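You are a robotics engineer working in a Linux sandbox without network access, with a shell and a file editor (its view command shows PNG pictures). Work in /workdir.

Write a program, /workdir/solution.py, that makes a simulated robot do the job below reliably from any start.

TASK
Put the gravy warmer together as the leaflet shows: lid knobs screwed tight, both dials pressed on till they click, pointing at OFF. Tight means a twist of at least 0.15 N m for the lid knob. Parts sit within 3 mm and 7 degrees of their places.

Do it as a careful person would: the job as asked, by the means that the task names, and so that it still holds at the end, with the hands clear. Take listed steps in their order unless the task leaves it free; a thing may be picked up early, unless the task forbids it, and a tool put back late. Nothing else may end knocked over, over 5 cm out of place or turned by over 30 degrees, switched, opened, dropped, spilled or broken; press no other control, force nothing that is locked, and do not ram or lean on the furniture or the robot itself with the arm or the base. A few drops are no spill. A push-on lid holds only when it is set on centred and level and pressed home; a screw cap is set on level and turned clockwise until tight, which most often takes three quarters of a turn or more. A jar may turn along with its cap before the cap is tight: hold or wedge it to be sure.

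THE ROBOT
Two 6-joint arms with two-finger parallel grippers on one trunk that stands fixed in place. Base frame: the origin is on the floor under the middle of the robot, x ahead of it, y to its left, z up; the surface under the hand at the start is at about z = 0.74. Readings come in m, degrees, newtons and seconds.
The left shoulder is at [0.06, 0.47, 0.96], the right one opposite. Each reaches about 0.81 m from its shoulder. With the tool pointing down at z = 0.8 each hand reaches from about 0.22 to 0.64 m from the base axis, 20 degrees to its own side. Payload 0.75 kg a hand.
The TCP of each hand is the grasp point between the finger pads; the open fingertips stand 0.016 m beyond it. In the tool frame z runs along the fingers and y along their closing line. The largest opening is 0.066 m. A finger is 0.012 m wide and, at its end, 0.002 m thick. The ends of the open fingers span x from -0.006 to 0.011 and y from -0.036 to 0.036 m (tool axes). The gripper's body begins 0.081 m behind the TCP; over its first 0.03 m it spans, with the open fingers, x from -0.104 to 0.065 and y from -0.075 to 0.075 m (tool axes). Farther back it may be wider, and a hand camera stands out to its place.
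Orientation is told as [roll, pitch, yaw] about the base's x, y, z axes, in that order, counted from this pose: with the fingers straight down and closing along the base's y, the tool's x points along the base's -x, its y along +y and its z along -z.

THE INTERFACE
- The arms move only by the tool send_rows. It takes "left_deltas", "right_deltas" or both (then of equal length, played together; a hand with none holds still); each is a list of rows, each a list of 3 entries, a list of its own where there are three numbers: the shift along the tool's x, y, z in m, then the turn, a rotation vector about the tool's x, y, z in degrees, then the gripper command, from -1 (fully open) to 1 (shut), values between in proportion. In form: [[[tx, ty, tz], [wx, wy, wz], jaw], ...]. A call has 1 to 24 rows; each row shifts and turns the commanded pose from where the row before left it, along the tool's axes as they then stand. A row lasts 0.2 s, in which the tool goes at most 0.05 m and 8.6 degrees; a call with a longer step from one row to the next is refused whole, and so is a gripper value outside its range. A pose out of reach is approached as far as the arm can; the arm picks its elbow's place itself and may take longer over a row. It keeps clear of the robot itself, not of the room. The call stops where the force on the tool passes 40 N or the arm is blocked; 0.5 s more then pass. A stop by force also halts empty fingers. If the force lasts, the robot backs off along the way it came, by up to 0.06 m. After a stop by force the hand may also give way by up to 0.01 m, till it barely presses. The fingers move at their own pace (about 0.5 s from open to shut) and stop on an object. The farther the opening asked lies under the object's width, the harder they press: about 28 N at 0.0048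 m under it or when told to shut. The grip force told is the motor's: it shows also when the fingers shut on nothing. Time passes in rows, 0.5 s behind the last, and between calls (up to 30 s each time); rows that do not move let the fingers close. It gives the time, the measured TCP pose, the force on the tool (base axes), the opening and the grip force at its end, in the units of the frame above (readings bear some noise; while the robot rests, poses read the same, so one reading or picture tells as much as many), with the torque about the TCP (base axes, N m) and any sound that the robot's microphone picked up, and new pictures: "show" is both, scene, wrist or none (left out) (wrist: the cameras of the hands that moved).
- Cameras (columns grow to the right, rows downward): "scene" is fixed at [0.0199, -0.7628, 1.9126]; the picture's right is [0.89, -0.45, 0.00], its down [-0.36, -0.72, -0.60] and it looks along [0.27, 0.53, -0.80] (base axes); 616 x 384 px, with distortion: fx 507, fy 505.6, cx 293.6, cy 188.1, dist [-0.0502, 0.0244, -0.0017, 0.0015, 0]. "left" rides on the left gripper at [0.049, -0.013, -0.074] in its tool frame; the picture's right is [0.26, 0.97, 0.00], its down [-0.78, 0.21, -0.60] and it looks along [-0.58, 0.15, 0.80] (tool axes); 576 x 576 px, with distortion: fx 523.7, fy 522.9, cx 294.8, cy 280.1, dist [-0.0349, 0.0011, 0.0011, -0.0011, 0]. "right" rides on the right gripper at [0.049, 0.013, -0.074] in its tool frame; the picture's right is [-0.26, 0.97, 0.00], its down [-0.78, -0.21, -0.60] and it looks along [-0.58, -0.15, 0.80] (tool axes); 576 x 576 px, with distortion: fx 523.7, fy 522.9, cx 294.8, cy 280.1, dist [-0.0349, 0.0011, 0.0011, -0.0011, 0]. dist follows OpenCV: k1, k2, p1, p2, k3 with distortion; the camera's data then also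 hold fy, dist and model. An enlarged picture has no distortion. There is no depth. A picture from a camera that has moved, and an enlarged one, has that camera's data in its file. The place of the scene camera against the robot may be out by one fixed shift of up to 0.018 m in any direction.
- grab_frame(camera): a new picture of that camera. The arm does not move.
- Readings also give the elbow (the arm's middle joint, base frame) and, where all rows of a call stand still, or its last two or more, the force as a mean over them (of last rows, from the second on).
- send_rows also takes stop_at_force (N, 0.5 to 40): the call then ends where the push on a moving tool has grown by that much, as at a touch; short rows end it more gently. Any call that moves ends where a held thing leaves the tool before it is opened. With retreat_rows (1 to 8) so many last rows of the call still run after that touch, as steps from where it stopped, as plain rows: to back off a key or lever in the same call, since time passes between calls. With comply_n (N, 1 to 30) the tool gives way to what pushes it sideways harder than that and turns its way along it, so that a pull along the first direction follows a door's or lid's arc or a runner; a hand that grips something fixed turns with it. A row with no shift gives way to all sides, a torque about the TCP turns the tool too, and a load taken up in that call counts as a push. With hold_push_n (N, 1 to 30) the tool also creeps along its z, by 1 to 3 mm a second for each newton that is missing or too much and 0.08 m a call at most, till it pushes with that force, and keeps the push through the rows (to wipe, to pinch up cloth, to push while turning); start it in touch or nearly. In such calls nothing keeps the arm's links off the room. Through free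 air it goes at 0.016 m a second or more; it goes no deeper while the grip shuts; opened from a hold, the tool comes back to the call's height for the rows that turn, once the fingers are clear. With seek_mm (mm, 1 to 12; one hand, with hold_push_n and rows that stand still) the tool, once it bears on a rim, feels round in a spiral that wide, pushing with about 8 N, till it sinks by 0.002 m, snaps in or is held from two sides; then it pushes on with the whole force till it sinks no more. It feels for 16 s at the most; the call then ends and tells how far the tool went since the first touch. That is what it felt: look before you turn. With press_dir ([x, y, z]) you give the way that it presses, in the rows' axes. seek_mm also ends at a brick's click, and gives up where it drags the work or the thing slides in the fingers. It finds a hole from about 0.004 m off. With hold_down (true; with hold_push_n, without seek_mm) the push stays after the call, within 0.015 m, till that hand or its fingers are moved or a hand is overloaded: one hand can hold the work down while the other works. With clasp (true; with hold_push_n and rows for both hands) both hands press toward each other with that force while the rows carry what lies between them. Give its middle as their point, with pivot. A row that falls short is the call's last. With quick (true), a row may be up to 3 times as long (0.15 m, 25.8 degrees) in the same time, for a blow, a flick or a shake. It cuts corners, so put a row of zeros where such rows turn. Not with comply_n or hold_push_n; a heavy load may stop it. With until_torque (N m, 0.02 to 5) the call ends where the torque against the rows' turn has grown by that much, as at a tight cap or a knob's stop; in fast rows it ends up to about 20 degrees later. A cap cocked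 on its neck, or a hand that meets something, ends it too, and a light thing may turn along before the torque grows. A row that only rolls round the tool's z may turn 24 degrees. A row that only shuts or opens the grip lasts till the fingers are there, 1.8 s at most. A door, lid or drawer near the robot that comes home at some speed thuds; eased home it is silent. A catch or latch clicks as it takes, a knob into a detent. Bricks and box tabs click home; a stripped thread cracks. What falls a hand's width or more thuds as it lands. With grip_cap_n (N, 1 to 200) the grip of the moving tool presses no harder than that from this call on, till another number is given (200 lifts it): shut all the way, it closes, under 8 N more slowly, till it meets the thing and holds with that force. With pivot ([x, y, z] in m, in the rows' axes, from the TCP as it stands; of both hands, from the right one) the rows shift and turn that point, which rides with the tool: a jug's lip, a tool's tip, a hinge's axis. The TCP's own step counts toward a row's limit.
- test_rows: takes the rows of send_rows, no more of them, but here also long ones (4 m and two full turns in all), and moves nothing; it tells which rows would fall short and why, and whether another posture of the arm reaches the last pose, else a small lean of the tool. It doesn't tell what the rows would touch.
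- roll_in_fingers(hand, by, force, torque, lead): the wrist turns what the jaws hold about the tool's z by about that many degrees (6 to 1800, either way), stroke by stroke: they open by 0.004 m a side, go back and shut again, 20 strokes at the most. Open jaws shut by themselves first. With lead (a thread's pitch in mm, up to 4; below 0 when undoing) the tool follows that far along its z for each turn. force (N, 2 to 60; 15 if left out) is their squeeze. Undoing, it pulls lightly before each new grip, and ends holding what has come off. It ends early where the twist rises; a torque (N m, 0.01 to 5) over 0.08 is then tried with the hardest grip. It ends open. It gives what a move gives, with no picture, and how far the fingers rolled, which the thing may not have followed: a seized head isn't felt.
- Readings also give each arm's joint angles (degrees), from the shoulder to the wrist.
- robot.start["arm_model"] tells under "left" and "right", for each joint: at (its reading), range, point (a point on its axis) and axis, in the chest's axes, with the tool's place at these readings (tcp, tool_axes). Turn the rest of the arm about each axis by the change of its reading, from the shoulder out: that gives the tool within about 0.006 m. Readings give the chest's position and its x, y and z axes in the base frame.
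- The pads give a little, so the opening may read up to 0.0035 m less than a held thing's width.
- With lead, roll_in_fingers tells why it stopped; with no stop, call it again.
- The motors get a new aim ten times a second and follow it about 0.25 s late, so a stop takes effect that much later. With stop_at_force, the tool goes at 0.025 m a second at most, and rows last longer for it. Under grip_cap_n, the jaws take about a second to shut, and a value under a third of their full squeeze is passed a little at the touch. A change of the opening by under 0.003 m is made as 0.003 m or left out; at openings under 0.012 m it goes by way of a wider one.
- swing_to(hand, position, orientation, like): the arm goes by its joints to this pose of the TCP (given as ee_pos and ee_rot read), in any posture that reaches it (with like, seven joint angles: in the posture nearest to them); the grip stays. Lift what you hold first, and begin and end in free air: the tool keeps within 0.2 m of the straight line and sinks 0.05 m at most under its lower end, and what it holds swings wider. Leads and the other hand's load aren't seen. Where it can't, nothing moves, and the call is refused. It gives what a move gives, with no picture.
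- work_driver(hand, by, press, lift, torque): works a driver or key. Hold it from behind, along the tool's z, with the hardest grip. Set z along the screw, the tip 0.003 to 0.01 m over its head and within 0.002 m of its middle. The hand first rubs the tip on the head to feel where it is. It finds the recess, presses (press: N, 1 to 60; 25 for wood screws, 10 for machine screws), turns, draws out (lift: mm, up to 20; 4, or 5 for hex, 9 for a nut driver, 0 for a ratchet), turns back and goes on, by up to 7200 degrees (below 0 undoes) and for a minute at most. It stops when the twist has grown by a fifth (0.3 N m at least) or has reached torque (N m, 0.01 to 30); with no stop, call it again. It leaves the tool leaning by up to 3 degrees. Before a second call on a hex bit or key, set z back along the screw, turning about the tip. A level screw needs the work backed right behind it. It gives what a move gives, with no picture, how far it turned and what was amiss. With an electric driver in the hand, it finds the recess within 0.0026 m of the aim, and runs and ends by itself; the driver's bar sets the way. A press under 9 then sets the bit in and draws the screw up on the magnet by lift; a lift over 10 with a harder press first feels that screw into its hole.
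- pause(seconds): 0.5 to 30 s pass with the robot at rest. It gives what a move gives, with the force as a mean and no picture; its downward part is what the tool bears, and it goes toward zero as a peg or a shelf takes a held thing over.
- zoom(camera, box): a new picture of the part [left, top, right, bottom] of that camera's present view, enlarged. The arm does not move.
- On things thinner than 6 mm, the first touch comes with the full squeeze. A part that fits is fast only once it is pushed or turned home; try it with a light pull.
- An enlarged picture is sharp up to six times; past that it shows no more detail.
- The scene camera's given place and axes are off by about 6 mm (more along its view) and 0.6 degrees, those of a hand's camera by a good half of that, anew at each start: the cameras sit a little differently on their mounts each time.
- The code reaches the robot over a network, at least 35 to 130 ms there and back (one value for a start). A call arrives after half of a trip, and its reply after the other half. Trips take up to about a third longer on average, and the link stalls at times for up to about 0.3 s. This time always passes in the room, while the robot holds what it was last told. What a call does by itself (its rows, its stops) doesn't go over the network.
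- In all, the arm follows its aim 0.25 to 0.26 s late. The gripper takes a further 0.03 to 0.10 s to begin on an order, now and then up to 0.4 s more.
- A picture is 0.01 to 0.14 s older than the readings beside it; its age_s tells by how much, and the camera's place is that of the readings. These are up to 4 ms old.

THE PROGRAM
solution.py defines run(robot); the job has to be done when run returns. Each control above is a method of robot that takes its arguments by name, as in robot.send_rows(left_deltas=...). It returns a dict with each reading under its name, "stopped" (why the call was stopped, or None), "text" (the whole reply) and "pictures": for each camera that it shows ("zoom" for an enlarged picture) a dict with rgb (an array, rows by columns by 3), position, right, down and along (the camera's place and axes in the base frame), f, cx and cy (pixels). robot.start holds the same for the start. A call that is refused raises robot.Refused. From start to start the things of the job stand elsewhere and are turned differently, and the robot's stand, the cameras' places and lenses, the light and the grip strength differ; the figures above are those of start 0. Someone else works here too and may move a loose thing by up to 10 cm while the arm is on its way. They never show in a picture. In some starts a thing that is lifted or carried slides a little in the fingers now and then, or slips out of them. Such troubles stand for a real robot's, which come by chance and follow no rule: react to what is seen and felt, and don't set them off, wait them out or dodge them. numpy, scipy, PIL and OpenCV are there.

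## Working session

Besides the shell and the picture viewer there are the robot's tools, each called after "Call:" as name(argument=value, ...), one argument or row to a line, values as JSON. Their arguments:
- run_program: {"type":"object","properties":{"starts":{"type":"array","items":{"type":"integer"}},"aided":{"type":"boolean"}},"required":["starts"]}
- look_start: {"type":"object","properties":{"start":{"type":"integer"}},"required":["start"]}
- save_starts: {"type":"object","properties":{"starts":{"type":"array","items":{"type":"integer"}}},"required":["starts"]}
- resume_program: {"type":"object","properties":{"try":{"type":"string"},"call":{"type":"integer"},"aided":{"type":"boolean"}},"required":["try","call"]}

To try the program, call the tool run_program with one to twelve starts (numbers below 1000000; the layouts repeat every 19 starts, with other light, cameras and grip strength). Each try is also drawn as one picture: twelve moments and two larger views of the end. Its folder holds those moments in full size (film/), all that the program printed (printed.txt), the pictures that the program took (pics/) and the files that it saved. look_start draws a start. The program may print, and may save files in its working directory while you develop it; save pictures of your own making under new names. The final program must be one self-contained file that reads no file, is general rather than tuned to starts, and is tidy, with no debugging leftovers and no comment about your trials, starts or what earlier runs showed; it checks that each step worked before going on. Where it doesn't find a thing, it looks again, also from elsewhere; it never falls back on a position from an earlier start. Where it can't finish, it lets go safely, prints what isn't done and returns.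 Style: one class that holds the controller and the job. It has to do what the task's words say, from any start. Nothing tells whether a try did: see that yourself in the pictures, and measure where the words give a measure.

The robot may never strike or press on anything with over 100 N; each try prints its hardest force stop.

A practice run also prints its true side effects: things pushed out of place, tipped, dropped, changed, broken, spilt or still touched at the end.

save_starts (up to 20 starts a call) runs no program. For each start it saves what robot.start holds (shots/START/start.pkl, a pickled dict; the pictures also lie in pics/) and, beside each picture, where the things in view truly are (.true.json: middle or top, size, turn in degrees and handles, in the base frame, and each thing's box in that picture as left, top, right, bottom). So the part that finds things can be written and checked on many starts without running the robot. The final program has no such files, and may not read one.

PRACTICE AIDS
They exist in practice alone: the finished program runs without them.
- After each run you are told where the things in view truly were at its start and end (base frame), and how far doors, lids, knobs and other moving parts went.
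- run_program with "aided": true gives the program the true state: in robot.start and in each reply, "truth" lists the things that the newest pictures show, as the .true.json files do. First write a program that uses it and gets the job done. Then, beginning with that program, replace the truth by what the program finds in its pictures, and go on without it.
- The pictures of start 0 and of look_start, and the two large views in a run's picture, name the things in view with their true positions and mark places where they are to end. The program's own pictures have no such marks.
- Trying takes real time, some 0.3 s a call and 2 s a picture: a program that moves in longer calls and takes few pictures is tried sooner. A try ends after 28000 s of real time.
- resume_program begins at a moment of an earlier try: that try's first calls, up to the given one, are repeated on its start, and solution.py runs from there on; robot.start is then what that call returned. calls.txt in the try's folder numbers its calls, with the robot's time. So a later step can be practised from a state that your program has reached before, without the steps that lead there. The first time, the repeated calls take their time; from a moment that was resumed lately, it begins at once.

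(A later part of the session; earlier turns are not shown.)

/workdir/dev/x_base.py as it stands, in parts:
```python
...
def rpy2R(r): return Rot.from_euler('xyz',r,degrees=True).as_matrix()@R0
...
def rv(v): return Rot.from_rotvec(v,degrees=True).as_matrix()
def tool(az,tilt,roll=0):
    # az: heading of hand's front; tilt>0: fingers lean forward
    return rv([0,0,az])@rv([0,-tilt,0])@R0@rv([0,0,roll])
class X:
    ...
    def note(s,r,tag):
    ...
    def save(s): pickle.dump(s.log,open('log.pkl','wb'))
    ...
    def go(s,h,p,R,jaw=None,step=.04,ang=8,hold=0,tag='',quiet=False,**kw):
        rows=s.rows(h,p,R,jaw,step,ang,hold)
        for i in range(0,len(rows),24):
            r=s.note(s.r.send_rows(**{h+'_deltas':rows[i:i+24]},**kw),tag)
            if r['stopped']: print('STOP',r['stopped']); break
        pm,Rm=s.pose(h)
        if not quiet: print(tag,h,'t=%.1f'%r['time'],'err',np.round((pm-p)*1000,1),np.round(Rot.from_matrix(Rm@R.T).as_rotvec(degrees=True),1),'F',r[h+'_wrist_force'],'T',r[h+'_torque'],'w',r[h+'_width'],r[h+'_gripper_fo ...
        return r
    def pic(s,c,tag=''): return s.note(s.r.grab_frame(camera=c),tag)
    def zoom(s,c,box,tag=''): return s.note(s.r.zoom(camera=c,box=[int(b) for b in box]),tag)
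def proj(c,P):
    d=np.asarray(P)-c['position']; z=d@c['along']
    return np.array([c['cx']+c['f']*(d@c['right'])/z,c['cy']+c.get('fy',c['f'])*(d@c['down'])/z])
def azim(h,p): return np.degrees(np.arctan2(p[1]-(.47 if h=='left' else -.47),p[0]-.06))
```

```bash
cd /workdir; cat > dev/mont.py <<'E'
import sys,glob
from PIL import Image,ImageDraw
def mont(files,out,cols=3,size=None):
    ims=[Image.open(f).convert('RGB') for f in files]
    w=max(i.width for i in ims);h=max(i.height for i in ims)
    if size: h=int(h*size/w); w=size
    W=Image.new('RGB',(w*cols,h*((len(ims)+cols-1)//cols)))
    for j,(i,f) in enumerate(zip(ims,files)):
        i.thumbnail((w,h),Image.LANCZOS)
        ImageDraw.Draw(i).text((3,3),'/'.join(f.split('/')[-3::2]),fill=(255,255,0))
        W.paste(i,((j%cols)*w,(j//cols)*h))
    W.save(out)
if __name__=='__main__':
    mont(sys.argv[4:],sys.argv[1],int(sys.argv[2]),int(sys.argv[3]) or None)
E
python3 dev/mont.py v/a.png 4 400 $(ls runs/003*/pics/0*right.png | tail -10); python3 -c "
import pickle
L=pickle.load(open('runs/003_start4/log.pkl','rb'))
print(L[5]['text'][:400]); print(L[5].keys()); print(L[5]['text'][-400:])
"
```

```text
time: 6.4
left_ee_pos: [0.3826, 0.1691, 0.9857]
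left_ee_rot: [0.6, 0.5, 0.0]
left_wrist_force: [-1.4, 2.4, -1.4]
left_torque: [-0.25, -0.11, 0.0]
left_width: 0.066
left_gripper_force: 0.0
left_joint angles: [43.0, 17.5, 0.0, 80.7, 0.0, 82.6, 43.0]
left_elbow: [0.1678, 0.3698, 1.2279]
right_ee_pos: [0.3803, -0.3279, 0.8623]
right_ee_rot: [0.6, -35.8, 23.3]
right_wrist_force: [2.6, -0.8, 5.6]
right_
dict_keys(['stopped', 'text', 'time', 'left_ee_pos', 'left_ee_rot', 'left_wrist_force', 'left_torque', 'left_width', 'left_gripper_force', 'left_joint angles', 'left_elbow', 'right_ee_pos', 'right_ee_rot', 'right_wrist_force', 'right_torque', 'right_width', 'right_gripper_force', 'right_joint angles', 'right_elbow', 'right hand out of reach, approached as far as the arm can', "right joints allow a turn about the tool's z of", 'chest position', 'chest axes', 'truth', 'pictures', 'tag', 'cmd'])
.7, -1.7, 0.0, 144.1, 12.1, 1.9, -11.9]
right_elbow: [0.1059, -0.4499, 1.2621]
right hand out of reach, approached as far as the arm can: row 2 (row 2: the arm can't take that pose from this posture; short by 0.014 m and 0.0 degrees)
right joints allow a turn about the tool's z of: [260.0, -210.0]
chest position: [-0.0, -0.0001, 0.96]
chest axes: [[1.0, 0.0, 0.0], [0.0, 1.0, 0.0], [0.0, 0.0, 1.0]]
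```

View /workdir/v/a.png

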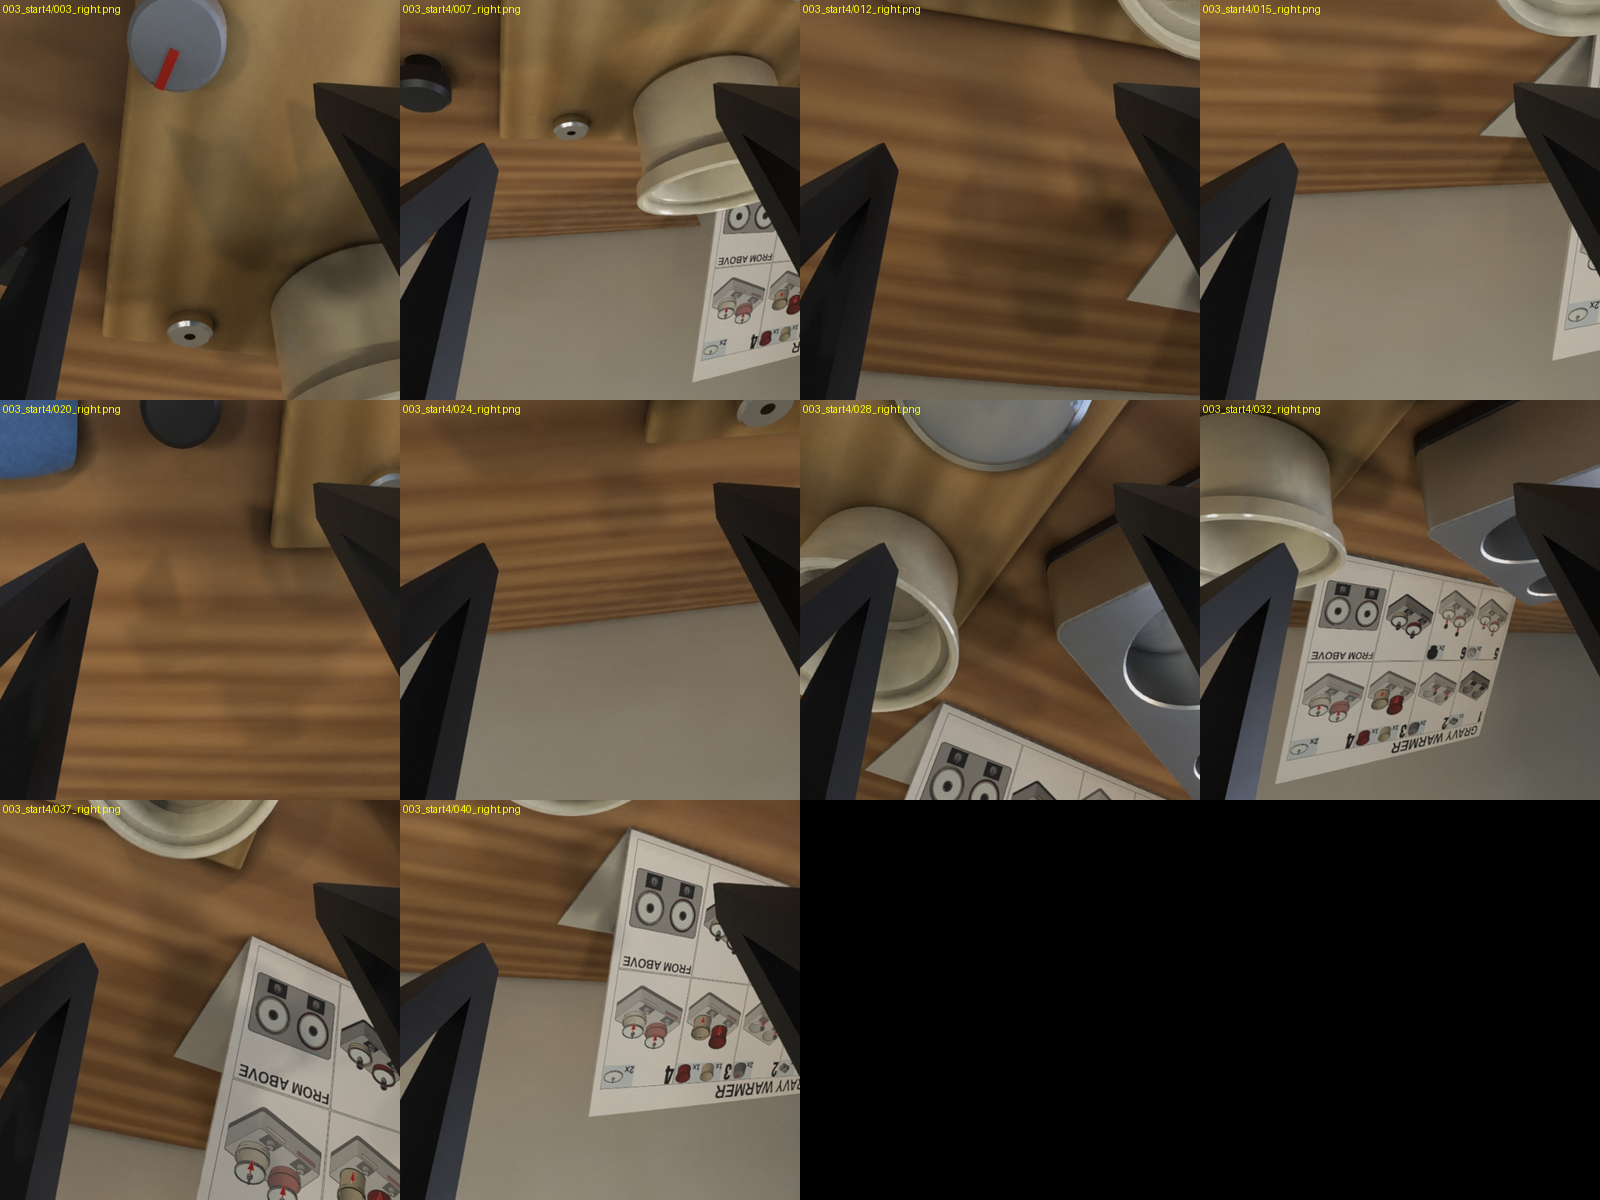

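```bash
cd /workdir; cat > dev/k1.py <<'E'
import pickle,numpy as np,sys
sys.path.insert(0,'dev')
from x_base import *
np.set_printoptions(precision=4,suppress=True,linewidth=150)
def fk(m,q,full=False):
    R=np.eye(3);t=np.zeros(3);pts=[];ax=[]
    for i in range(7):
        a=np.array(m['axis'][i]);p=np.array(m['point'][i])
        pts.append(R@p+t);ax.append(R@a)
        if not a.any(): continue
        Ri=rv(a/np.linalg.norm(a)*(q[i]-m['at'][i]))
        t=t+R@(p-Ri@p);R=R@Ri
    out=R@np.array(m['tcp'])+t+[0,0,.96],R@np.array(m['tool_axes']).T
    return out+(np.array(pts),np.array(ax)) if full else out
for s in (0,4,7):
  d=pickle.load(open(f'shots/{s}/start.pkl','rb'))
  for h in('left','right'):
    m=d['arm_model'][h]
    p,R,pts,ax=fk(m,[0]*7,True)
    print(s,h,p,R.ravel()); 
    if s==0: print(pts);print(ax)
L=pickle.load(open('runs/003_start4/log.pkl','rb'))
m=L[0]['arm_model']['right']
for d in L[:12]:
    if 'right_ee_pos' in d:
        p,R=fk(m,d['right_joint angles'])
        print((p-d['right_ee_pos'])*1000,Rot.from_matrix(R@rpy2R(d['right_ee_rot']).T).as_rotvec(degrees=True))
E
python3 dev/k1.py; python3 - <<'E'
import pickle,numpy as np,sys
sys.path.insert(0,'/workdir/dev')
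from x_base import *
np.set_printoptions(precision=4,suppress=True,linewidth=200)
for s in range(8):
  d=pickle.load(open(f'/workdir/shots/{s}/start.pkl','rb'))
  for h in('left','right'):
    c=d['pictures'][h];R=np.array(d['arm_model'][h]['tool_axes']).T
    print(s,h,R.T@(c['position']-d[h+'_ee_pos']),R.T@c['right'],R.T@c['along'],c['f'],c['fy'],c['cx'],c['cy'],c['dist'],c['rgb'].shape)
  c=d['pictures']['scene'];print(c['f'],c['fy'],c['cx'],c['cy'],c['dist'],c['rgb'].shape)
E
```

```text
0 left [0.1195 0.47   1.7597] [ 1.      0.0008 -0.0008 -0.0008  1.      0.0001  0.0008 -0.0001  1.    ]
[[ 0.06    0.47   -0.048 ]
 [ 0.06    0.47   -0.    ]
 [ 0.06    0.47   -0.    ]
 [ 0.1196  0.47    0.3   ]
 [ 0.1196  0.47    0.5   ]
 [ 0.1196  0.47    0.6   ]
 [ 0.1196  0.47    0.7047]]
[[ 0.      0.     -1.    ]
 [-0.0001  0.9999  0.    ]
 [ 0.      0.      0.    ]
 [-0.0001  0.9999  0.    ]
 [-0.      0.     -1.    ]
 [ 0.      0.9999 -0.    ]
 [-0.     -0.0001 -1.    ]]
0 right [ 0.1195 -0.4701  1.7597] [ 1.     -0.0008 -0.0008  0.0009  1.      0.      0.0008 -0.      1.    ]
[[ 0.06   -0.47   -0.0481]
 [ 0.06   -0.47    0.    ]
 [ 0.06   -0.47    0.    ]
 [ 0.1196 -0.47    0.3   ]
 [ 0.1196 -0.47    0.5   ]
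 [ 0.1196 -0.47    0.6   ]
 [ 0.1195 -0.47    0.7047]]
[[ 0.      0.      1.    ]
 [ 0.0001  0.9999  0.    ]
 [ 0.      0.      0.    ]
 [ 0.0001  0.9999  0.    ]
 [-0.     -0.      1.    ]
 [ 0.0001  1.     -0.    ]
 [-0.      0.      1.    ]]
4 left [0.1194 0.47   1.7596] [ 1.      0.0007 -0.0009 -0.0007  1.      0.      0.0009 -0.      1.    ]
4 right [ 0.1195 -0.47    1.7597] [ 1.     -0.0008 -0.0008  0.0008  1.     -0.      0.0008  0.      1.    ]
7 left [0.1196 0.47   1.7597] [ 1.      0.0008 -0.0009 -0.0007  1.      0.0001  0.0008 -0.0001  1.    ]
7 right [ 0.1194 -0.4701  1.7596] [ 1.     -0.0008 -0.0008  0.0008  1.     -0.      0.0008  0.0001  1.    ]
[0.4796 0.0869 0.1514] [ 0.0757 -0.0502 -0.0414]
[ 0.0224  0.0309 -0.0222] [ 0.0347 -0.0327 -0.0449]
[-0.0272 -0.3235  0.0034] [ 0.0021 -0.0495 -0.0472]
[0.2116 0.078  0.1301] [-0.0309 -0.0838 -0.0366]
[-0.0936  0.0209 -0.4754] [-0.0323  0.0002  0.0923]
[ 0.0107 -0.0848  0.1739] [-0.0079 -0.052  -0.088 ]
[-0.0393 -0.2042 -0.3604] [-0.0228  0.0383 -0.0423]
[-0.047  -0.101   0.6129] [ 0.0151 -0.0489  0.0217]
[-0.1961  0.6085 -0.4361] [0.059  0.0734 0.0227]
0 left [ 0.0475 -0.0125 -0.0732] [0.2572 0.9663 0.0012] [-0.5766  0.1524  0.8027] 523.7 522.9 294.8 280.1 [-0.0349  0.0011  0.0011 -0.0011  0.    ] (576, 576, 3)
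0 right [ 0.0477  0.0126 -0.0743] [-0.2548  0.967   0.001 ] [-0.5769 -0.1529  0.8024] 523.7 522.9 294.8 280.1 [-0.0349  0.0011  0.0011 -0.0011  0.    ] (576, 576, 3)
507.0 505.6 293.6 188.1 [-0.0502  0.0244 -0.0017  0.0015  0.    ] (384, 616, 3)
1 left [ 0.0475 -0.0126 -0.0736] [0.257  0.9664 0.002 ] [-0.577   0.1517  0.8026] 523.7 522.9 294.8 280.1 [-0.0349  0.0011  0.0011 -0.0011  0.    ] (576, 576, 3)
1 right [ 0.0478  0.0123 -0.0745] [-0.2552  0.9669  0.0017] [-0.5771 -0.1537  0.8021] 523.7 522.9 294.8 280.1 [-0.0349  0.0011  0.0011 -0.0011  0.    ] (576, 576, 3)
507.0 505.6 293.6 188.1 [-0.0502  0.0244 -0.0017  0.0015  0.    ] (384, 616, 3)
2 left [ 0.0474 -0.0123 -0.0735] [0.2566 0.9664 0.0003] [-0.5777  0.1532  0.8018] 523.7 522.9 294.8 280.1 [-0.0349  0.0011  0.0011 -0.0011  0.    ] (576, 576, 3)
2 right [ 0.0477  0.0125 -0.074 ] [-0.2555  0.9668 -0.0004] [-0.5776 -0.1523  0.802 ] 523.7 522.9 294.8 280.1 [-0.0349  0.0011  0.0011 -0.0011  0.    ] (576, 576, 3)
341.4 340.5 293.6 188.1 [-0.0502  0.0244 -0.0017  0.0015  0.    ] (384, 616, 3)
3 left [ 0.0477 -0.0126 -0.0734] [0.2558 0.9669 0.    ] [-0.5762  0.1525  0.803 ] 523.7 522.9 294.8 280.1 [-0.0349  0.0011  0.0011 -0.0011  0.    ] (576, 576, 3)
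3 right [ 0.0477  0.0125 -0.0744] [-0.2563  0.9667  0.0004] [-0.5759 -0.153   0.8031] 523.7 522.9 294.8 280.1 [-0.0349  0.0011  0.0011 -0.0011  0.    ] (576, 576, 3)
460.4 459.2 293.6 188.1 [-0.0502  0.0244 -0.0017  0.0015  0.    ] (384, 616, 3)
4 left [ 0.0475 -0.0127 -0.0734] [0.2573 0.9664 0.0006] [-0.5769  0.153   0.8024] 523.7 522.9 294.8 280.1 [-0.0349  0.0011  0.0011 -0.0011  0.    ] (576, 576, 3)
4 right [ 0.0474  0.0125 -0.0743] [-0.2547  0.967   0.0005] [-0.5776 -0.1525  0.802 ] 523.7 522.9 294.8 280.1 [-0.0349  0.0011  0.0011 -0.0011  0.    ] (576, 576, 3)
507.0 505.6 293.6 188.1 [-0.0502  0.0244 -0.0017  0.0015  0.    ] (384, 616, 3)
5 left [ 0.0478 -0.0123 -0.0733] [ 0.2551  0.9668 -0.    ] [-0.5775  0.1524  0.8021] 523.7 522.9 294.8 280.1 [-0.0349  0.0011  0.0011 -0.0011  0.    ] (576, 576, 3)
5 right [ 0.0478  0.0125 -0.0739] [-0.2569  0.9665 -0.0007] [-0.5775 -0.153   0.8019] 523.7 522.9 294.8 280.1 [-0.0349  0.0011  0.0011 -0.0011  0.    ] (576, 576, 3)
388.7 387.6 293.6 188.1 [-0.0502  0.0244 -0.0017  0.0015  0.    ] (384, 616, 3)
6 left [ 0.0473 -0.0126 -0.0733] [ 0.2541  0.9672 -0.0001] [-0.5777  0.1518  0.8019] 523.7 522.9 294.8 280.1 [-0.0349  0.0011  0.0011 -0.0011  0.    ] (576, 576, 3)
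6 right [ 0.0474  0.0126 -0.0742] [-0.2577  0.9662 -0.0001] [-0.5773 -0.1539  0.802 ] 523.7 522.9 294.8 280.1 [-0.0349  0.0011  0.0011 -0.0011  0.    ] (576, 576, 3)
507.0 505.6 293.6 188.1 [-0.0502  0.0244 -0.0017  0.0015  0.    ] (384, 616, 3)
7 left [ 0.0476 -0.0126 -0.0734] [ 0.2552  0.9669 -0.0008] [-0.5775  0.1529  0.802 ] 523.7 522.9 294.8 280.1 [-0.0349  0.0011  0.0011 -0.0011  0.    ] (576, 576, 3)
7 right [ 0.048   0.0123 -0.0739] [-0.2569  0.9665 -0.0007] [-0.5766 -0.1527  0.8025] 523.7 522.9 294.8 280.1 [-0.0349  0.0011  0.0011 -0.0011  0.    ] (576, 576, 3)
377.8 376.7 293.6 188.1 [-0.0502  0.0244 -0.0017  0.0015  0.    ] (384, 616, 3)
```

```bash
cd /workdir; python3 -c "
import pickle
L=pickle.load(open('runs/003_start4/log.pkl','rb'))
print(L[3]['truth'][:3], len(L[3]['truth'])); print(L[0]['truth'][:2])
"
cat >> dev/x_base.py <<'E'
SH={'left':np.array([.06,.47,.96]),'right':np.array([.06,-.47,.96])}
SG={'left':np.array([-1,1,1,-1,1,-1]),'right':np.ones(6)}
L1=np.hypot(.0596,.3);A1=np.degrees(np.arctan2(.0596,.3));L2=.3;L3=.1997
def Rz(a): return rv([0,0,a])
def Ry(a): return rv([0,a,0])
def q6(h,q7): return np.delete(np.array(q7,float),2)*SG[h]
def FK(h,q):
    Ra=Rz(q[0])@Ry(q[1]);Rb=Ra@Ry(q[2]);R=Rb@Rz(q[3])@Ry(q[4])@Rz(q[5])
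    return SH[h]+Ra@[.0596,0,.3]+Rb[:,2]*L2+R[:,2]*L3,R
def IK(h,p,R):
    w=np.asarray(p)-R[:,2]*L3-SH[h];d=np.linalg.norm(w)
    if d>L1+L2-1e-4 or d<.1: return None
    q0=np.degrees(np.arctan2(w[1],w[0]))
    e=np.degrees(np.arccos((d*d-L1*L1-L2*L2)/(2*L1*L2)))
    q1=np.degrees(np.arctan2(np.hypot(w[0],w[1]),w[2])-np.arccos((d*d+L1*L1-L2*L2)/(2*d*L1)))-A1
    q2=e+A1
    M=(Rz(q0)@Ry(q1+q2)).T@R
    return np.array([q0,q1,q2,*np.degrees([np.arctan2(M[1,2],M[0,2]),np.arccos(np.clip(M[2,2],-1,1)),np.arctan2(M[2,1],-M[2,0])])])
CAMP={'left':np.array([.0476,-.0125,-.0734]),'right':np.array([.0477,.0125,-.0742])}
def camR(h):
    s=1 if h=='left' else -1
    r=np.array([.2558*s,.9667,0]);a=np.array([-.5771,.1527*s,.8022]);return np.c_[r,np.cross(a,r),a]
def lookat(h,P,R,dist,uv=(295,150)):
    ray=camR(h)@[(uv[0]-294.8)/523.7,(uv[1]-280.1)/523,1];ray/=np.linalg.norm(ray)
    return np.asarray(P)-R@(CAMP[h]+ray*dist)
def ok(h,p,R):
    q=IK(h,p,R)
    return q is not None and q[4]>12 and q[4]<120 and q[1]<68 and q[2]>22
E
cat > dev/x1.py <<'E'
def run(robot):
    x=X(robot); t0=time.time()
    h='right'
    x.go('left',[.3,.47,1.0],tool(0,0))
    W=np.array([.409,.07,.83]);Rw=Rz(-113)
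    for name,pos,dist,size in [('dial',[.38,-.329,.761],.14,.05),('collar',[.548,-.291,.757],.19,.05),('knob',[.504,-.391,.753],.15,.05),('lid',[.352,-.197,.772],.17,.06),('crock',[.505,-.197,.80],.22,.14),
        ('sh1',W+Rw@[.07,-.062,0],.15,.04),('sh2',W+Rw@[-.07,-.062,0],.15,.04),('well',W+Rw@[.07,.02,0],.2,.15)]:
        pos=np.array(pos)
        for tilt in (-25,0,30):
            R=tool(azim(h,pos),tilt)
            p=lookat(h,pos,R,dist*(1.3 if tilt>0 else 1))
            if not ok(h,p,R): print('skip',name,tilt); continue
            up=p.copy();up[2]=max(p[2],.92)
            if not ok(h,up,R): print('skip',name,tilt); continue
            x.go(h,up,R,tag=name,quiet=True)
            r=x.go(h,p,R,tag=name,hold=2)
            c=x.pic(h,name)['pictures'][h]
            u=proj(c,pos);b=max(48,size/dist*523/2+15)
            x.zoom(h,[u[0]-b,max(0,u[1]-b),u[0]+b,u[1]+b],name)
            x.go(h,up,R,tag=name,quiet=True)
    print('real',time.time()-t0)
    x.save()
E
cat dev/x_base.py dev/x1.py > solution.py
```

```text
[{'name': 'gravy warmer', 'centre': [0.409, 0.07, 0.786], 'size': [0.3, 0.196, 0.093], 'yaw': -113.0, 'tilt': 0, 'foot_top_z': [0.74, 0.833]}, {'name': 'red crock', 'centre': [0.505, 0.337, 0.79], 'size': [0.12, 0.12, 0.077], 'yaw': -90.0, 'tilt': 0, 'foot_top_z': [0.752, 0.829]}, {'name': 'crock lid', 'centre': [0.352, 0.337, 0.772], 'size': [0.108, 0.108, 0.041], 'yaw': -90.0, 'tilt': 0, 'foot_top_z': [0.752, 0.793]}] 14
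[{'name': 'gravy warmer', 'centre': [0.409, 0.07, 0.786], 'size': [0.3, 0.196, 0.093], 'yaw': -113.0, 'tilt': 0, 'foot_top_z': [0.74, 0.833]}, {'name': 'red crock', 'centre': [0.505, 0.337, 0.79], 'size': [0.12, 0.12, 0.077], 'yaw': -90.0, 'tilt': 0, 'foot_top_z': [0.752, 0.829]}]
```

Call:
run_program(
  starts=[4],
)

```text
start 4: the program ran to its end; ended at 63 s after 76 calls; force stops 0; side effects: none; picture: runs/004_start4/film.png
truly, at the start (base frame, m): gravy warmer middle [0.409, 0.07, 0.786], turned -113.0 degrees; red crock middle [0.505, 0.337, 0.79], turned -90.0 degrees; crock lid middle [0.352, 0.337, 0.772], turned -90.0 degrees; knob collar middle [0.523, 0.455, 0.757], turned -30.0 degrees; cream crock middle [0.505, -0.197, 0.79], turned -90.0 degrees; crock lid middle [0.352, -0.197, 0.772], turned -90.0 degrees; knob collar middle [0.548, -0.291, 0.757], turned -159.0 degrees; lid knob middle [0.415, 0.467, 0.765], turned -26.0 degrees; lid knob middle [0.504, -0.391, 0.753], turned -136.0 degrees; heat dial middle [0.38, -0.329, 0.761], turned -102.0 degrees; right crock board middle [0.43, -0.235, 0.746], turned -90.0 degrees; left crock board middle [0.43, 0.375, 0.746], turned -90.0 degrees; warmer leaflet middle [0.756, 0.11, 0.873], turned -97.0 degrees
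truly, at the end (base frame, m): gravy warmer middle [0.409, 0.07, 0.786], turned -113.0 degrees; red crock middle [0.505, 0.337, 0.79], turned -90.0 degrees; crock lid middle [0.352, 0.337, 0.772], turned -90.0 degrees; knob collar middle [0.523, 0.455, 0.757], turned -30.0 degrees; cream crock middle [0.505, -0.197, 0.79], turned -90.0 degrees; crock lid middle [0.352, -0.197, 0.772], turned -90.0 degrees; knob collar middle [0.548, -0.291, 0.757], turned -159.0 degrees; lid knob middle [0.415, 0.467, 0.765], turned -26.0 degrees; heat dial middle [0.291, 0.511, 0.755], turned 11.0 degrees; lid knob middle [0.504, -0.391, 0.753], turned -136.0 degrees; heat dial middle [0.38, -0.329, 0.761], turned -102.0 degrees; right crock board middle [0.43, -0.235, 0.746], turned -90.0 degrees; left crock board middle [0.43, 0.375, 0.746], turned -90.0 degrees
-0.1] F [9.2, -1.2, 0.4] T [0.04, -0.26, 0.0] w 0.066 0.1 q [0.2, -20.5, 0.0, 122.4, 0.5, 78.3, 0.0]
dial right t=5.7 err [2.9 5.  7. ] [ 1.  -0.5 -0.1] F [1.5, 2.3, 4.3] T [-0.04, 0.2, -0.02] w 0.066 0.0 q [24.1, 33.0, 0.0, 93.3, 0.8, 77.9, -0.2]
dial right t=10.0 err [4.8 3.4 7. ] [ 0.8 -0.6 -0.1] F [2.4, 1.5, 4.5] T [-0.12, 0.22, 0.04] w 0.066 0.1 q [23.9, 15.0, 0.0, 119.9, 0.8, 44.2, -0.4]
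skip dial 30
skip collar -25
collar right t=14.1 err [1.  2.  7.8] [ 0.9 -0.2  0.2] F [2.9, 1.5, 4.5] T [-0.13, 0.22, 0.01] w 0.066 0.0 q [20.7, 34.0, 0.0, 77.4, 0.8, 68.1, 0.1]
collar right t=18.0 err [1.5 1.4 6. ] [ 1.  -0.6  0. ] F [2.4, -0.3, 5.4] T [-0.09, 0.28, -0.03] w 0.066 0.1 q [22.1, 5.4, 0.0, 128.4, -1.4, 15.4, 3.3]
knob right t=22.7 err [2.3 4.  5.8] [ 0.9 -0.6  0. ] F [4.1, 1.2, 3.6] T [0.01, 0.27, 0.01] w 0.066 0.1 q [10.4, 51.6, 0.0, 57.4, 0.9, 95.3, -0.1]
knob right t=27.1 err [3.2 3.9 4.7] [ 1.  -0.4 -0.1] F [4.6, 0.7, 5.1] T [-0.1, 0.23, 0.04] w 0.066 0.0 q [10.4, 29.2, 0.0, 95.6, 1.1, 54.6, -0.2]
skip knob 30
lid right t=32.0 err [1.6 2.5 6.6] [ 1.  -0.8 -0.3] F [2.5, 2.1, 4.3] T [-0.2, 0.11, 0.01] w 0.066 0.1 q [43.5, 37.2, 0.0, 76.4, 0.4, 90.2, 0.5]
lid right t=36.0 err [2.8 2.2 9.6] [ 0.9 -0.5 -0.3] F [2.5, 1.9, 4.9] T [-0.22, 0.19, 0.01] w 0.066 0.1 q [43.5, 15.3, 0.0, 109.1, 0.4, 54.6, 0.5]
skip lid 30
skip crock -25
crock right t=39.6 err [-2.1  0.1  2.2] [0.3 0.2 0.3] F [-13.1, -8.5, -2.8] T [0.17, -0.18, -0.01] w 0.066 0.2 q [32.6, 28.0, 0.0, 74.7, 0.3, 77.3, 0.7]
crock right t=43.2 err [ 2.  -0.7 -3.8] [-0.   1.  -0.2] F [10.0, 5.9, -0.7] T [-0.15, 0.23, -0.02] w 0.066 0.0 q [34.1, -6.3, 0.0, 128.4, -1.8, 28.9, 4.2]
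skip sh1 -25
sh1 right t=47.5 err [ 3.6 -0.2  7.6] [ 0.7 -0.7 -0.4] F [1.4, 2.3, 3.9] T [-0.22, 0.11, -0.02] w 0.066 0.1 q [62.1, 45.9, 0.0, 48.8, -0.3, 84.5, 0.3]
sh1 right t=51.0 err [ 1.7 -0.8 -2.5] [-0.6 -0.1 -0.2] F [4.5, 8.2, 0.4] T [-0.23, 0.13, -0.05] w 0.066 0.1 q [63.0, 15.0, 0.0, 105.8, -1.6, 29.7, 2.2]
skip sh2 -25
skip sh2 0
sh2 right t=54.5 err [ 2.9 -1.6  5.4] [ 0.1 -0.3 -0.4] F [-3.7, -8.4, 2.6] T [-0.24, 0.15, -0.01] w 0.066 0.0 q [63.6, 39.7, 0.0, 63.0, -0.9, 47.2, 1.3]
skip well -25
well right t=58.0 err [-1.6 -0.8  4.9] [ 0.3 -0.2  0. ] F [-13.7, -19.5, -5.6] T [0.16, -0.2, -0.02] w 0.066 0.0 q [54.8, 43.2, 0.0, 45.6, 0.0, 90.9, 0.8]
well right t=61.5 err [ 1.   0.5 -8.6] [-1.1  0.4 -0.3] F [7.4, 10.8, -1.9] T [-0.21, 0.2, -0.05] w 0.066 0.1 q [56.2, 6.0, 0.0, 111.1, -2.7, 34.1, 4.2]
real 57.74096655845642
```

```bash
cd /workdir; python3 dev/mont.py v/a.png 5 380 $(ls runs/004*/pics/0*zoom.png)
```

```text
(no output)
```

View /workdir/v/a.png

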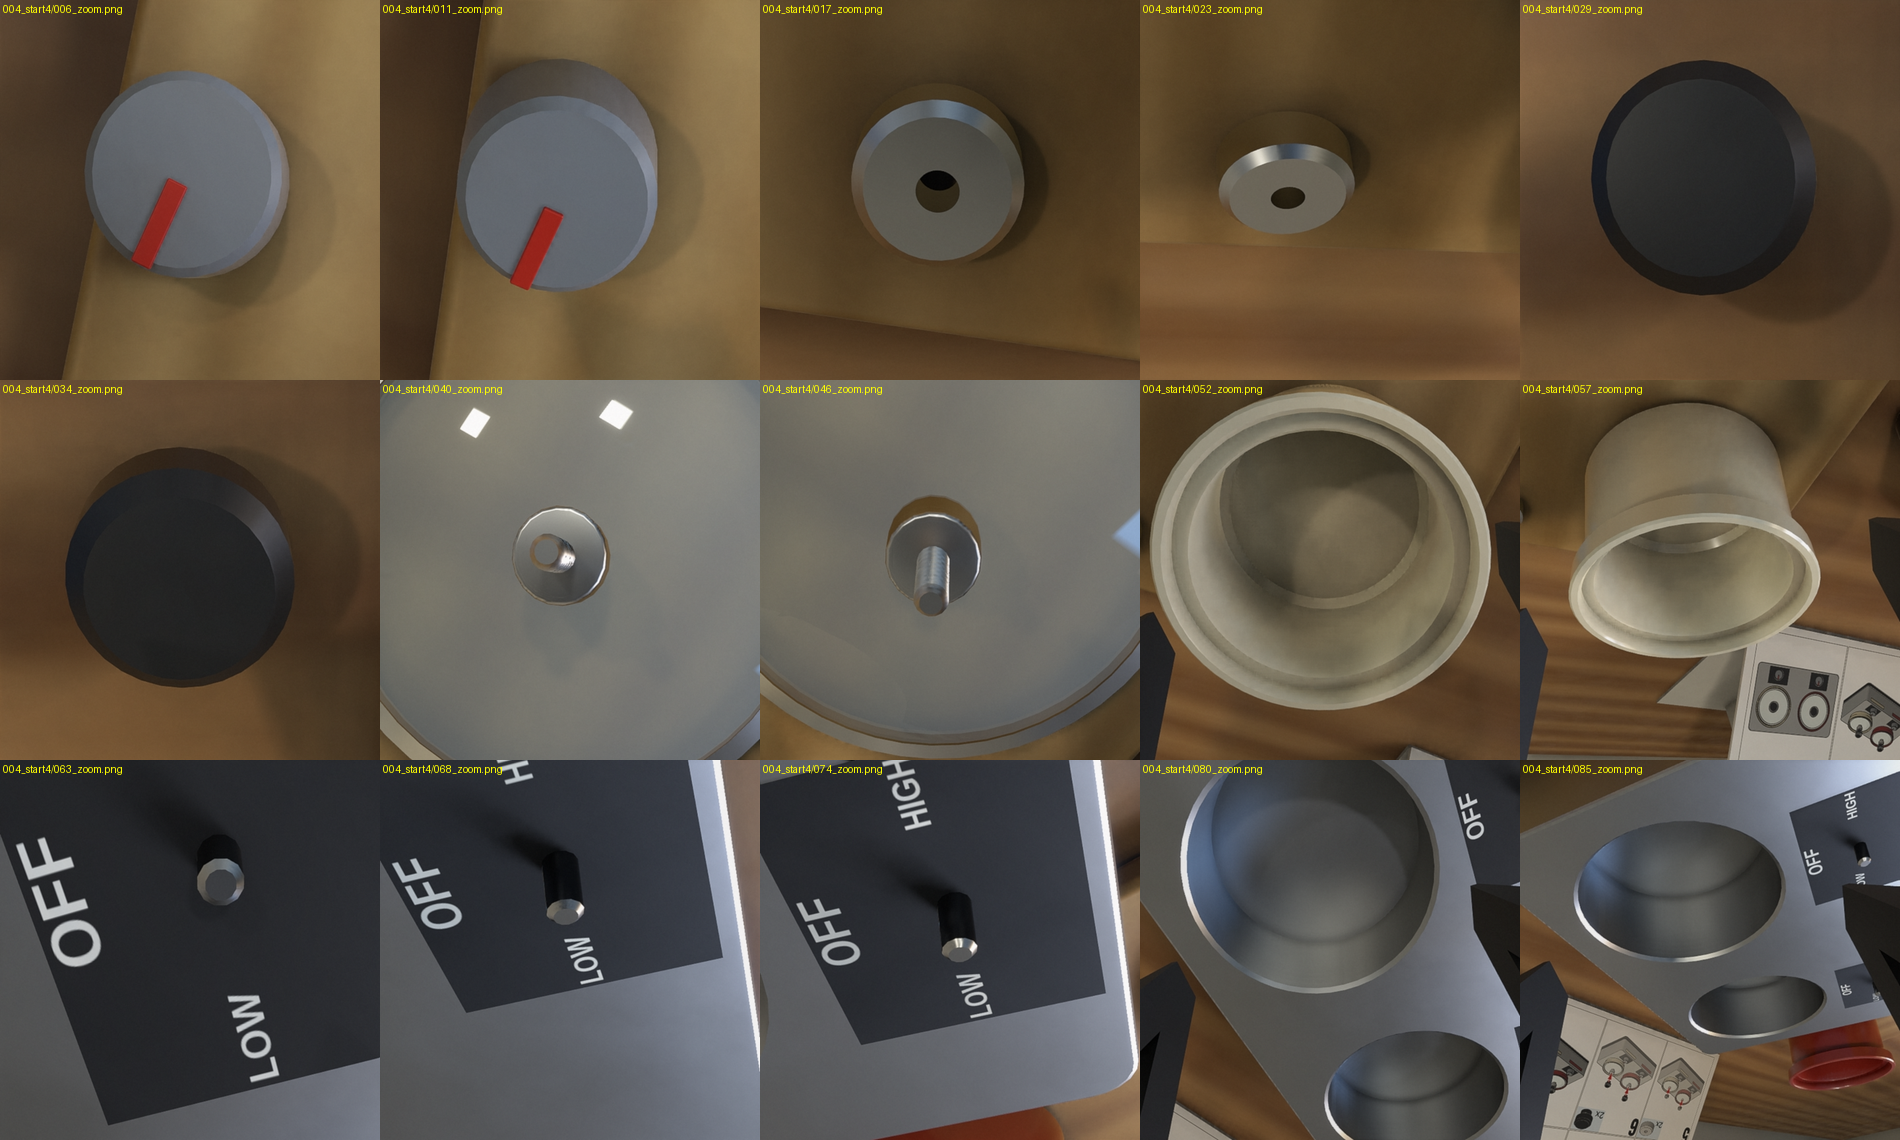

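```bash
cd /workdir; cat > dev/x2.py <<'E'
def run(robot):
    x=X(robot); t0=time.time()
    x.go('left',[.3,.55,1.0],tool(15,0),quiet=True)
    x.go('right',[.3,-.55,1.0],tool(-15,0),quiet=True)
    c=x.pic('scene')['pictures']['scene']
    t=x.truth['gravy warmer']
    W=np.array(t['centre'][:2]+[.82]);Rw=Rz(t['yaw'])
    u=proj(c,W);b=.2*c['f']/np.linalg.norm(W-c['position'])
    x.zoom('scene',[u[0]-b,u[1]-b*.8,u[0]+b,u[1]+b*.8])
    rng=np.random.default_rng(1)
    for h in('right','left'):
        n=0
        while n<22:
            P=W+Rw@[rng.uniform(-.08,.08),rng.uniform(-.06,.02),0]
            R=tool(azim(h,P)+rng.uniform(-70,70),rng.uniform(-15,40),rng.uniform(-10,10))
            p=lookat(h,P,R,rng.uniform(.17,.36),(295,200))
            if not ok(h,p,R) or p[2]<.875 or p[0]>W[0]+.1: continue
            if abs(IK(h,p,R)[3])>70 or IK(h,p,R)[4]<25: continue
            n+=1
            x.go(h,p,R,hold=2,tag='w',quiet=True)
            x.pic(h,'w')
        x.go(h,[.3,.55*(1 if h=='left' else -1),1.0],tool(0,0))
    print('real',time.time()-t0)
    h='right'
    P=W+Rw@[.07,-.06,.08];R=tool(azim(h,P),30)
    x.go(h,P,R,quiet=True,tag='s')
    for d in ([0,0,-1],[0,0,1],Rz(azim(h,P))[:,0],-Rz(azim(h,P))[:,0],Rz(azim(h,P))[:,1],-Rz(azim(h,P))[:,1]):
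        for i in range(20):
            P=P+np.array(d)*.001
            x.go(h,P,R,quiet=True,tag='s')
    for i in range(3): x.note(robot.pause(seconds=3),'p')
    print('real',time.time()-t0)
    x.save()
E
cat dev/x_base.py dev/x2.py > solution.py
```

```text
(no output)
```

Call:
run_program(
  starts=[4,12,9],
  aided=true,
)

```text
start 4: the program ran to its end; ended at 225 s after 218 calls; force stops 0; side effects: none; picture: runs/005_start4/film.png
truly, at the start (base frame, m): gravy warmer middle [0.409, 0.07, 0.786], turned -113.0 degrees; red crock middle [0.505, 0.337, 0.79], turned -90.0 degrees; crock lid middle [0.352, 0.337, 0.772], turned -90.0 degrees; knob collar middle [0.523, 0.455, 0.757], turned -30.0 degrees; cream crock middle [0.505, -0.197, 0.79], turned -90.0 degrees; crock lid middle [0.352, -0.197, 0.772], turned -90.0 degrees; knob collar middle [0.548, -0.291, 0.757], turned -159.0 degrees; lid knob middle [0.415, 0.467, 0.765], turned -26.0 degrees; lid knob middle [0.504, -0.391, 0.753], turned -136.0 degrees; heat dial middle [0.38, -0.329, 0.761], turned -102.0 degrees; right crock board middle [0.43, -0.235, 0.746], turned -90.0 degrees; left crock board middle [0.43, 0.375, 0.746], turned -90.0 degrees; warmer leaflet middle [0.756, 0.11, 0.873], turned -97.0 degrees
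truly, at the end (base frame, m): gravy warmer middle [0.409, 0.07, 0.786], turned -113.0 degrees; red crock middle [0.505, 0.337, 0.79], turned -90.0 degrees; crock lid middle [0.352, 0.337, 0.772], turned -90.0 degrees; knob collar middle [0.523, 0.455, 0.757], turned -30.0 degrees; cream crock middle [0.505, -0.197, 0.79], turned -90.0 degrees; crock lid middle [0.352, -0.197, 0.772], turned -90.0 degrees; knob collar middle [0.548, -0.291, 0.757], turned -159.0 degrees; lid knob middle [0.415, 0.467, 0.765], turned -26.0 degrees; heat dial middle [0.291, 0.511, 0.755], turned 11.0 degrees; lid knob middle [0.504, -0.391, 0.753], turned -136.0 degrees; heat dial middle [0.38, -0.329, 0.761], turned -102.0 degrees; right crock board middle [0.43, -0.235, 0.746], turned -90.0 degrees; left crock board middle [0.43, 0.375, 0.746], turned -90.0 degrees; warmer leaflet middle [0.756, 0.11, 0.873], turned -97.0 degrees
 right t=60.1 err [-2.4  4.8 -2.2] [ 1.3 -0.5  0.2] F [-7.4, 3.0, -5.5] T [-0.03, -0.22, -0.01] w 0.066 0.0 q [-18.7, -19.5, 0.0, 122.0, 1.5, 77.4, -19.2]
 left t=117.2 err [-3.3 -2.9 -1. ] [-1.  -0.6 -0.6] F [-6.7, -2.5, -4.6] T [0.0, -0.32, 0.04] w 0.066 0.0 q [-19.0, -19.7, 0.0, 122.0, 1.1, 77.5, -19.9]
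real 111.57969355583191
real 178.6611590385437

start 12: the program ran to its end; ended at 223 s after 218 calls; force stops 0; side effects: none; picture: runs/005_start12/film.png
truly, at the start (base frame, m): gravy warmer middle [0.417, -0.013, 0.786], turned -83.0 degrees; red crock middle [0.564, 0.341, 0.786], turned 46.0 degrees; crock lid middle [0.311, 0.244, 0.772], turned -88.0 degrees; knob collar middle [0.434, 0.366, 0.757], turned -166.0 degrees; cream crock middle [0.452, -0.282, 0.79], turned -91.0 degrees; crock lid middle [0.299, -0.28, 0.772], turned -91.0 degrees; knob collar middle [0.331, -0.472, 0.745], turned -176.0 degrees; lid knob middle [0.386, 0.362, 0.765], turned -88.0 degrees; heat dial middle [0.325, 0.402, 0.756], turned -9.0 degrees; lid knob middle [0.48, -0.48, 0.753], turned -173.0 degrees; heat dial middle [0.317, -0.393, 0.761], turned 44.0 degrees; right crock board middle [0.377, -0.319, 0.746], turned -91.0 degrees; left crock board middle [0.388, 0.284, 0.746], turned -88.0 degrees; warmer leaflet middle [0.688, -0.049, 0.873], turned -80.0 degrees
truly, at the end (base frame, m): gravy warmer middle [0.417, -0.013, 0.786], turned -83.0 degrees; red crock middle [0.564, 0.341, 0.786], turned 46.0 degrees; crock lid middle [0.311, 0.244, 0.772], turned -88.0 degrees; knob collar middle [0.434, 0.366, 0.757], turned -166.0 degrees; cream crock middle [0.452, -0.282, 0.79], turned -91.0 degrees; crock lid middle [0.299, -0.28, 0.772], turned -91.0 degrees; knob collar middle [0.331, -0.472, 0.745], turned -176.0 degrees; lid knob middle [0.386, 0.362, 0.765], turned -88.0 degrees; heat dial middle [0.325, 0.402, 0.756], turned -9.0 degrees; lid knob middle [0.48, -0.48, 0.753], turned -173.0 degrees; heat dial middle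 [0.317, -0.393, 0.761], turned 44.0 degrees; right crock board middle [0.377, -0.319, 0.746], turned -91.0 degrees; warmer leaflet middle [0.688, -0.049, 0.873], turned -80.0 degrees; left crock board middle [0.388, 0.284, 0.746], turned -88.0 degrees
 right t=60.5 err [-1.1  2.3 -2.5] [ 0.7 -0.7  0.2] F [-7.3, 2.2, -5.3] T [-0.18, -0.21, -0.03] w 0.0659 0.1 q [-18.7, -19.3, 0.0, 121.9, 0.9, 77.0, -19.1]
 left t=118.4 err [-3.5 -3.6 -2.5] [-1.2 -0.3 -0.1] F [-7.0, -2.8, -4.7] T [-0.01, -0.24, 0.06] w 0.0659 0.1 q [-18.8, -19.5, 0.0, 122.1, 1.2, 77.5, -19.2]
real 111.31710505485535
real 176.40654301643372

start 9: the program ran to its end; ended at 233 s after 218 calls; force stops 0; side effects: none; picture: runs/005_start9/film.png
truly, at the start (base frame, m): gravy warmer middle [0.446, 0.126, 0.786], turned 169.0 degrees; red crock middle [0.535, 0.357, 0.79], turned -165.0 degrees; crock lid middle [0.345, 0.367, 0.772], turned -138.0 degrees; cream crock middle [0.554, -0.145, 0.79], turned -97.0 degrees; crock lid middle [0.376, -0.139, 0.772], turned 7.0 degrees; knob collar middle [0.371, -0.333, 0.745], turned -15.0 degrees; lid knob middle [0.498, 0.515, 0.765], turned 2.0 degrees; heat dial middle [0.396, 0.481, 0.761], turned -52.0 degrees; lid knob middle [0.551, -0.306, 0.753], turned -154.0 degrees; heat dial middle [0.386, -0.241, 0.761], turned -27.0 degrees; right crock board middle [0.475, -0.173, 0.746], turned -97.0 degrees; left crock board middle [0.478, 0.435, 0.746], turned -82.0 degrees
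truly, at the end (base frame, m): gravy warmer middle [0.446, 0.126, 0.786], turned 169.0 degrees; red crock middle [0.535, 0.357, 0.79], turned -165.0 degrees; crock lid middle [0.345, 0.367, 0.772], turned -138.0 degrees; knob collar middle [0.542, 0.522, 0.757], turned -82.0 degrees; cream crock middle [0.554, -0.145, 0.79], turned -97.0 degrees; crock lid middle [0.376, -0.139, 0.772], turned 7.0 degrees; knob collar middle [0.371, -0.333, 0.745], turned -15.0 degrees; lid knob middle [0.498, 0.515, 0.765], turned 2.0 degrees; heat dial middle [0.396, 0.481, 0.761], turned -52.0 degrees; lid knob middle [0.551, -0.306, 0.753], turned -154.0 degrees; heat dial middle [0.386, -0.241, 0.761], turned -27.0 degrees; left crock board middle [0.478, 0.435, 0.746], turned -82.0 degrees; right crock board middle [0.475, -0.173, 0.746], turned -97.0 degrees; warmer leaflet middle [0.799, 0.11, 0.873], turned -82.0 degrees
 right t=61.1 err [-0.4  2.2 -8.1] [1.8 1.  0.1] F [-1.4, 1.0, -6.0] T [-0.06, -0.29, -0.08] w 0.066 0.0 q [-19.0, -17.6, 0.0, 121.6, 1.4, 77.5, -19.5]
 left t=119.1 err [-0.6 -3.  -8.7] [-1.4  0.6 -0.1] F [-0.3, -0.6, -7.3] T [0.0, -0.25, 0.04] w 0.066 0.0 q [-18.8, -18.0, 0.0, 122.0, 1.2, 77.0, -19.2]
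real 111.30886745452881
real 182.35494661331177
```

```bash
cd /workdir; ls runs; python3 dev/mont.py v/a.png 3 0 $(ls runs/00[567]*/pics/0*zoom.png) $(ls runs/005*/pics/0*right.png | sed -n '2,4p')
```

```text
002_start4
003_start4
004_start4
005_start12
005_start4
005_start9
```

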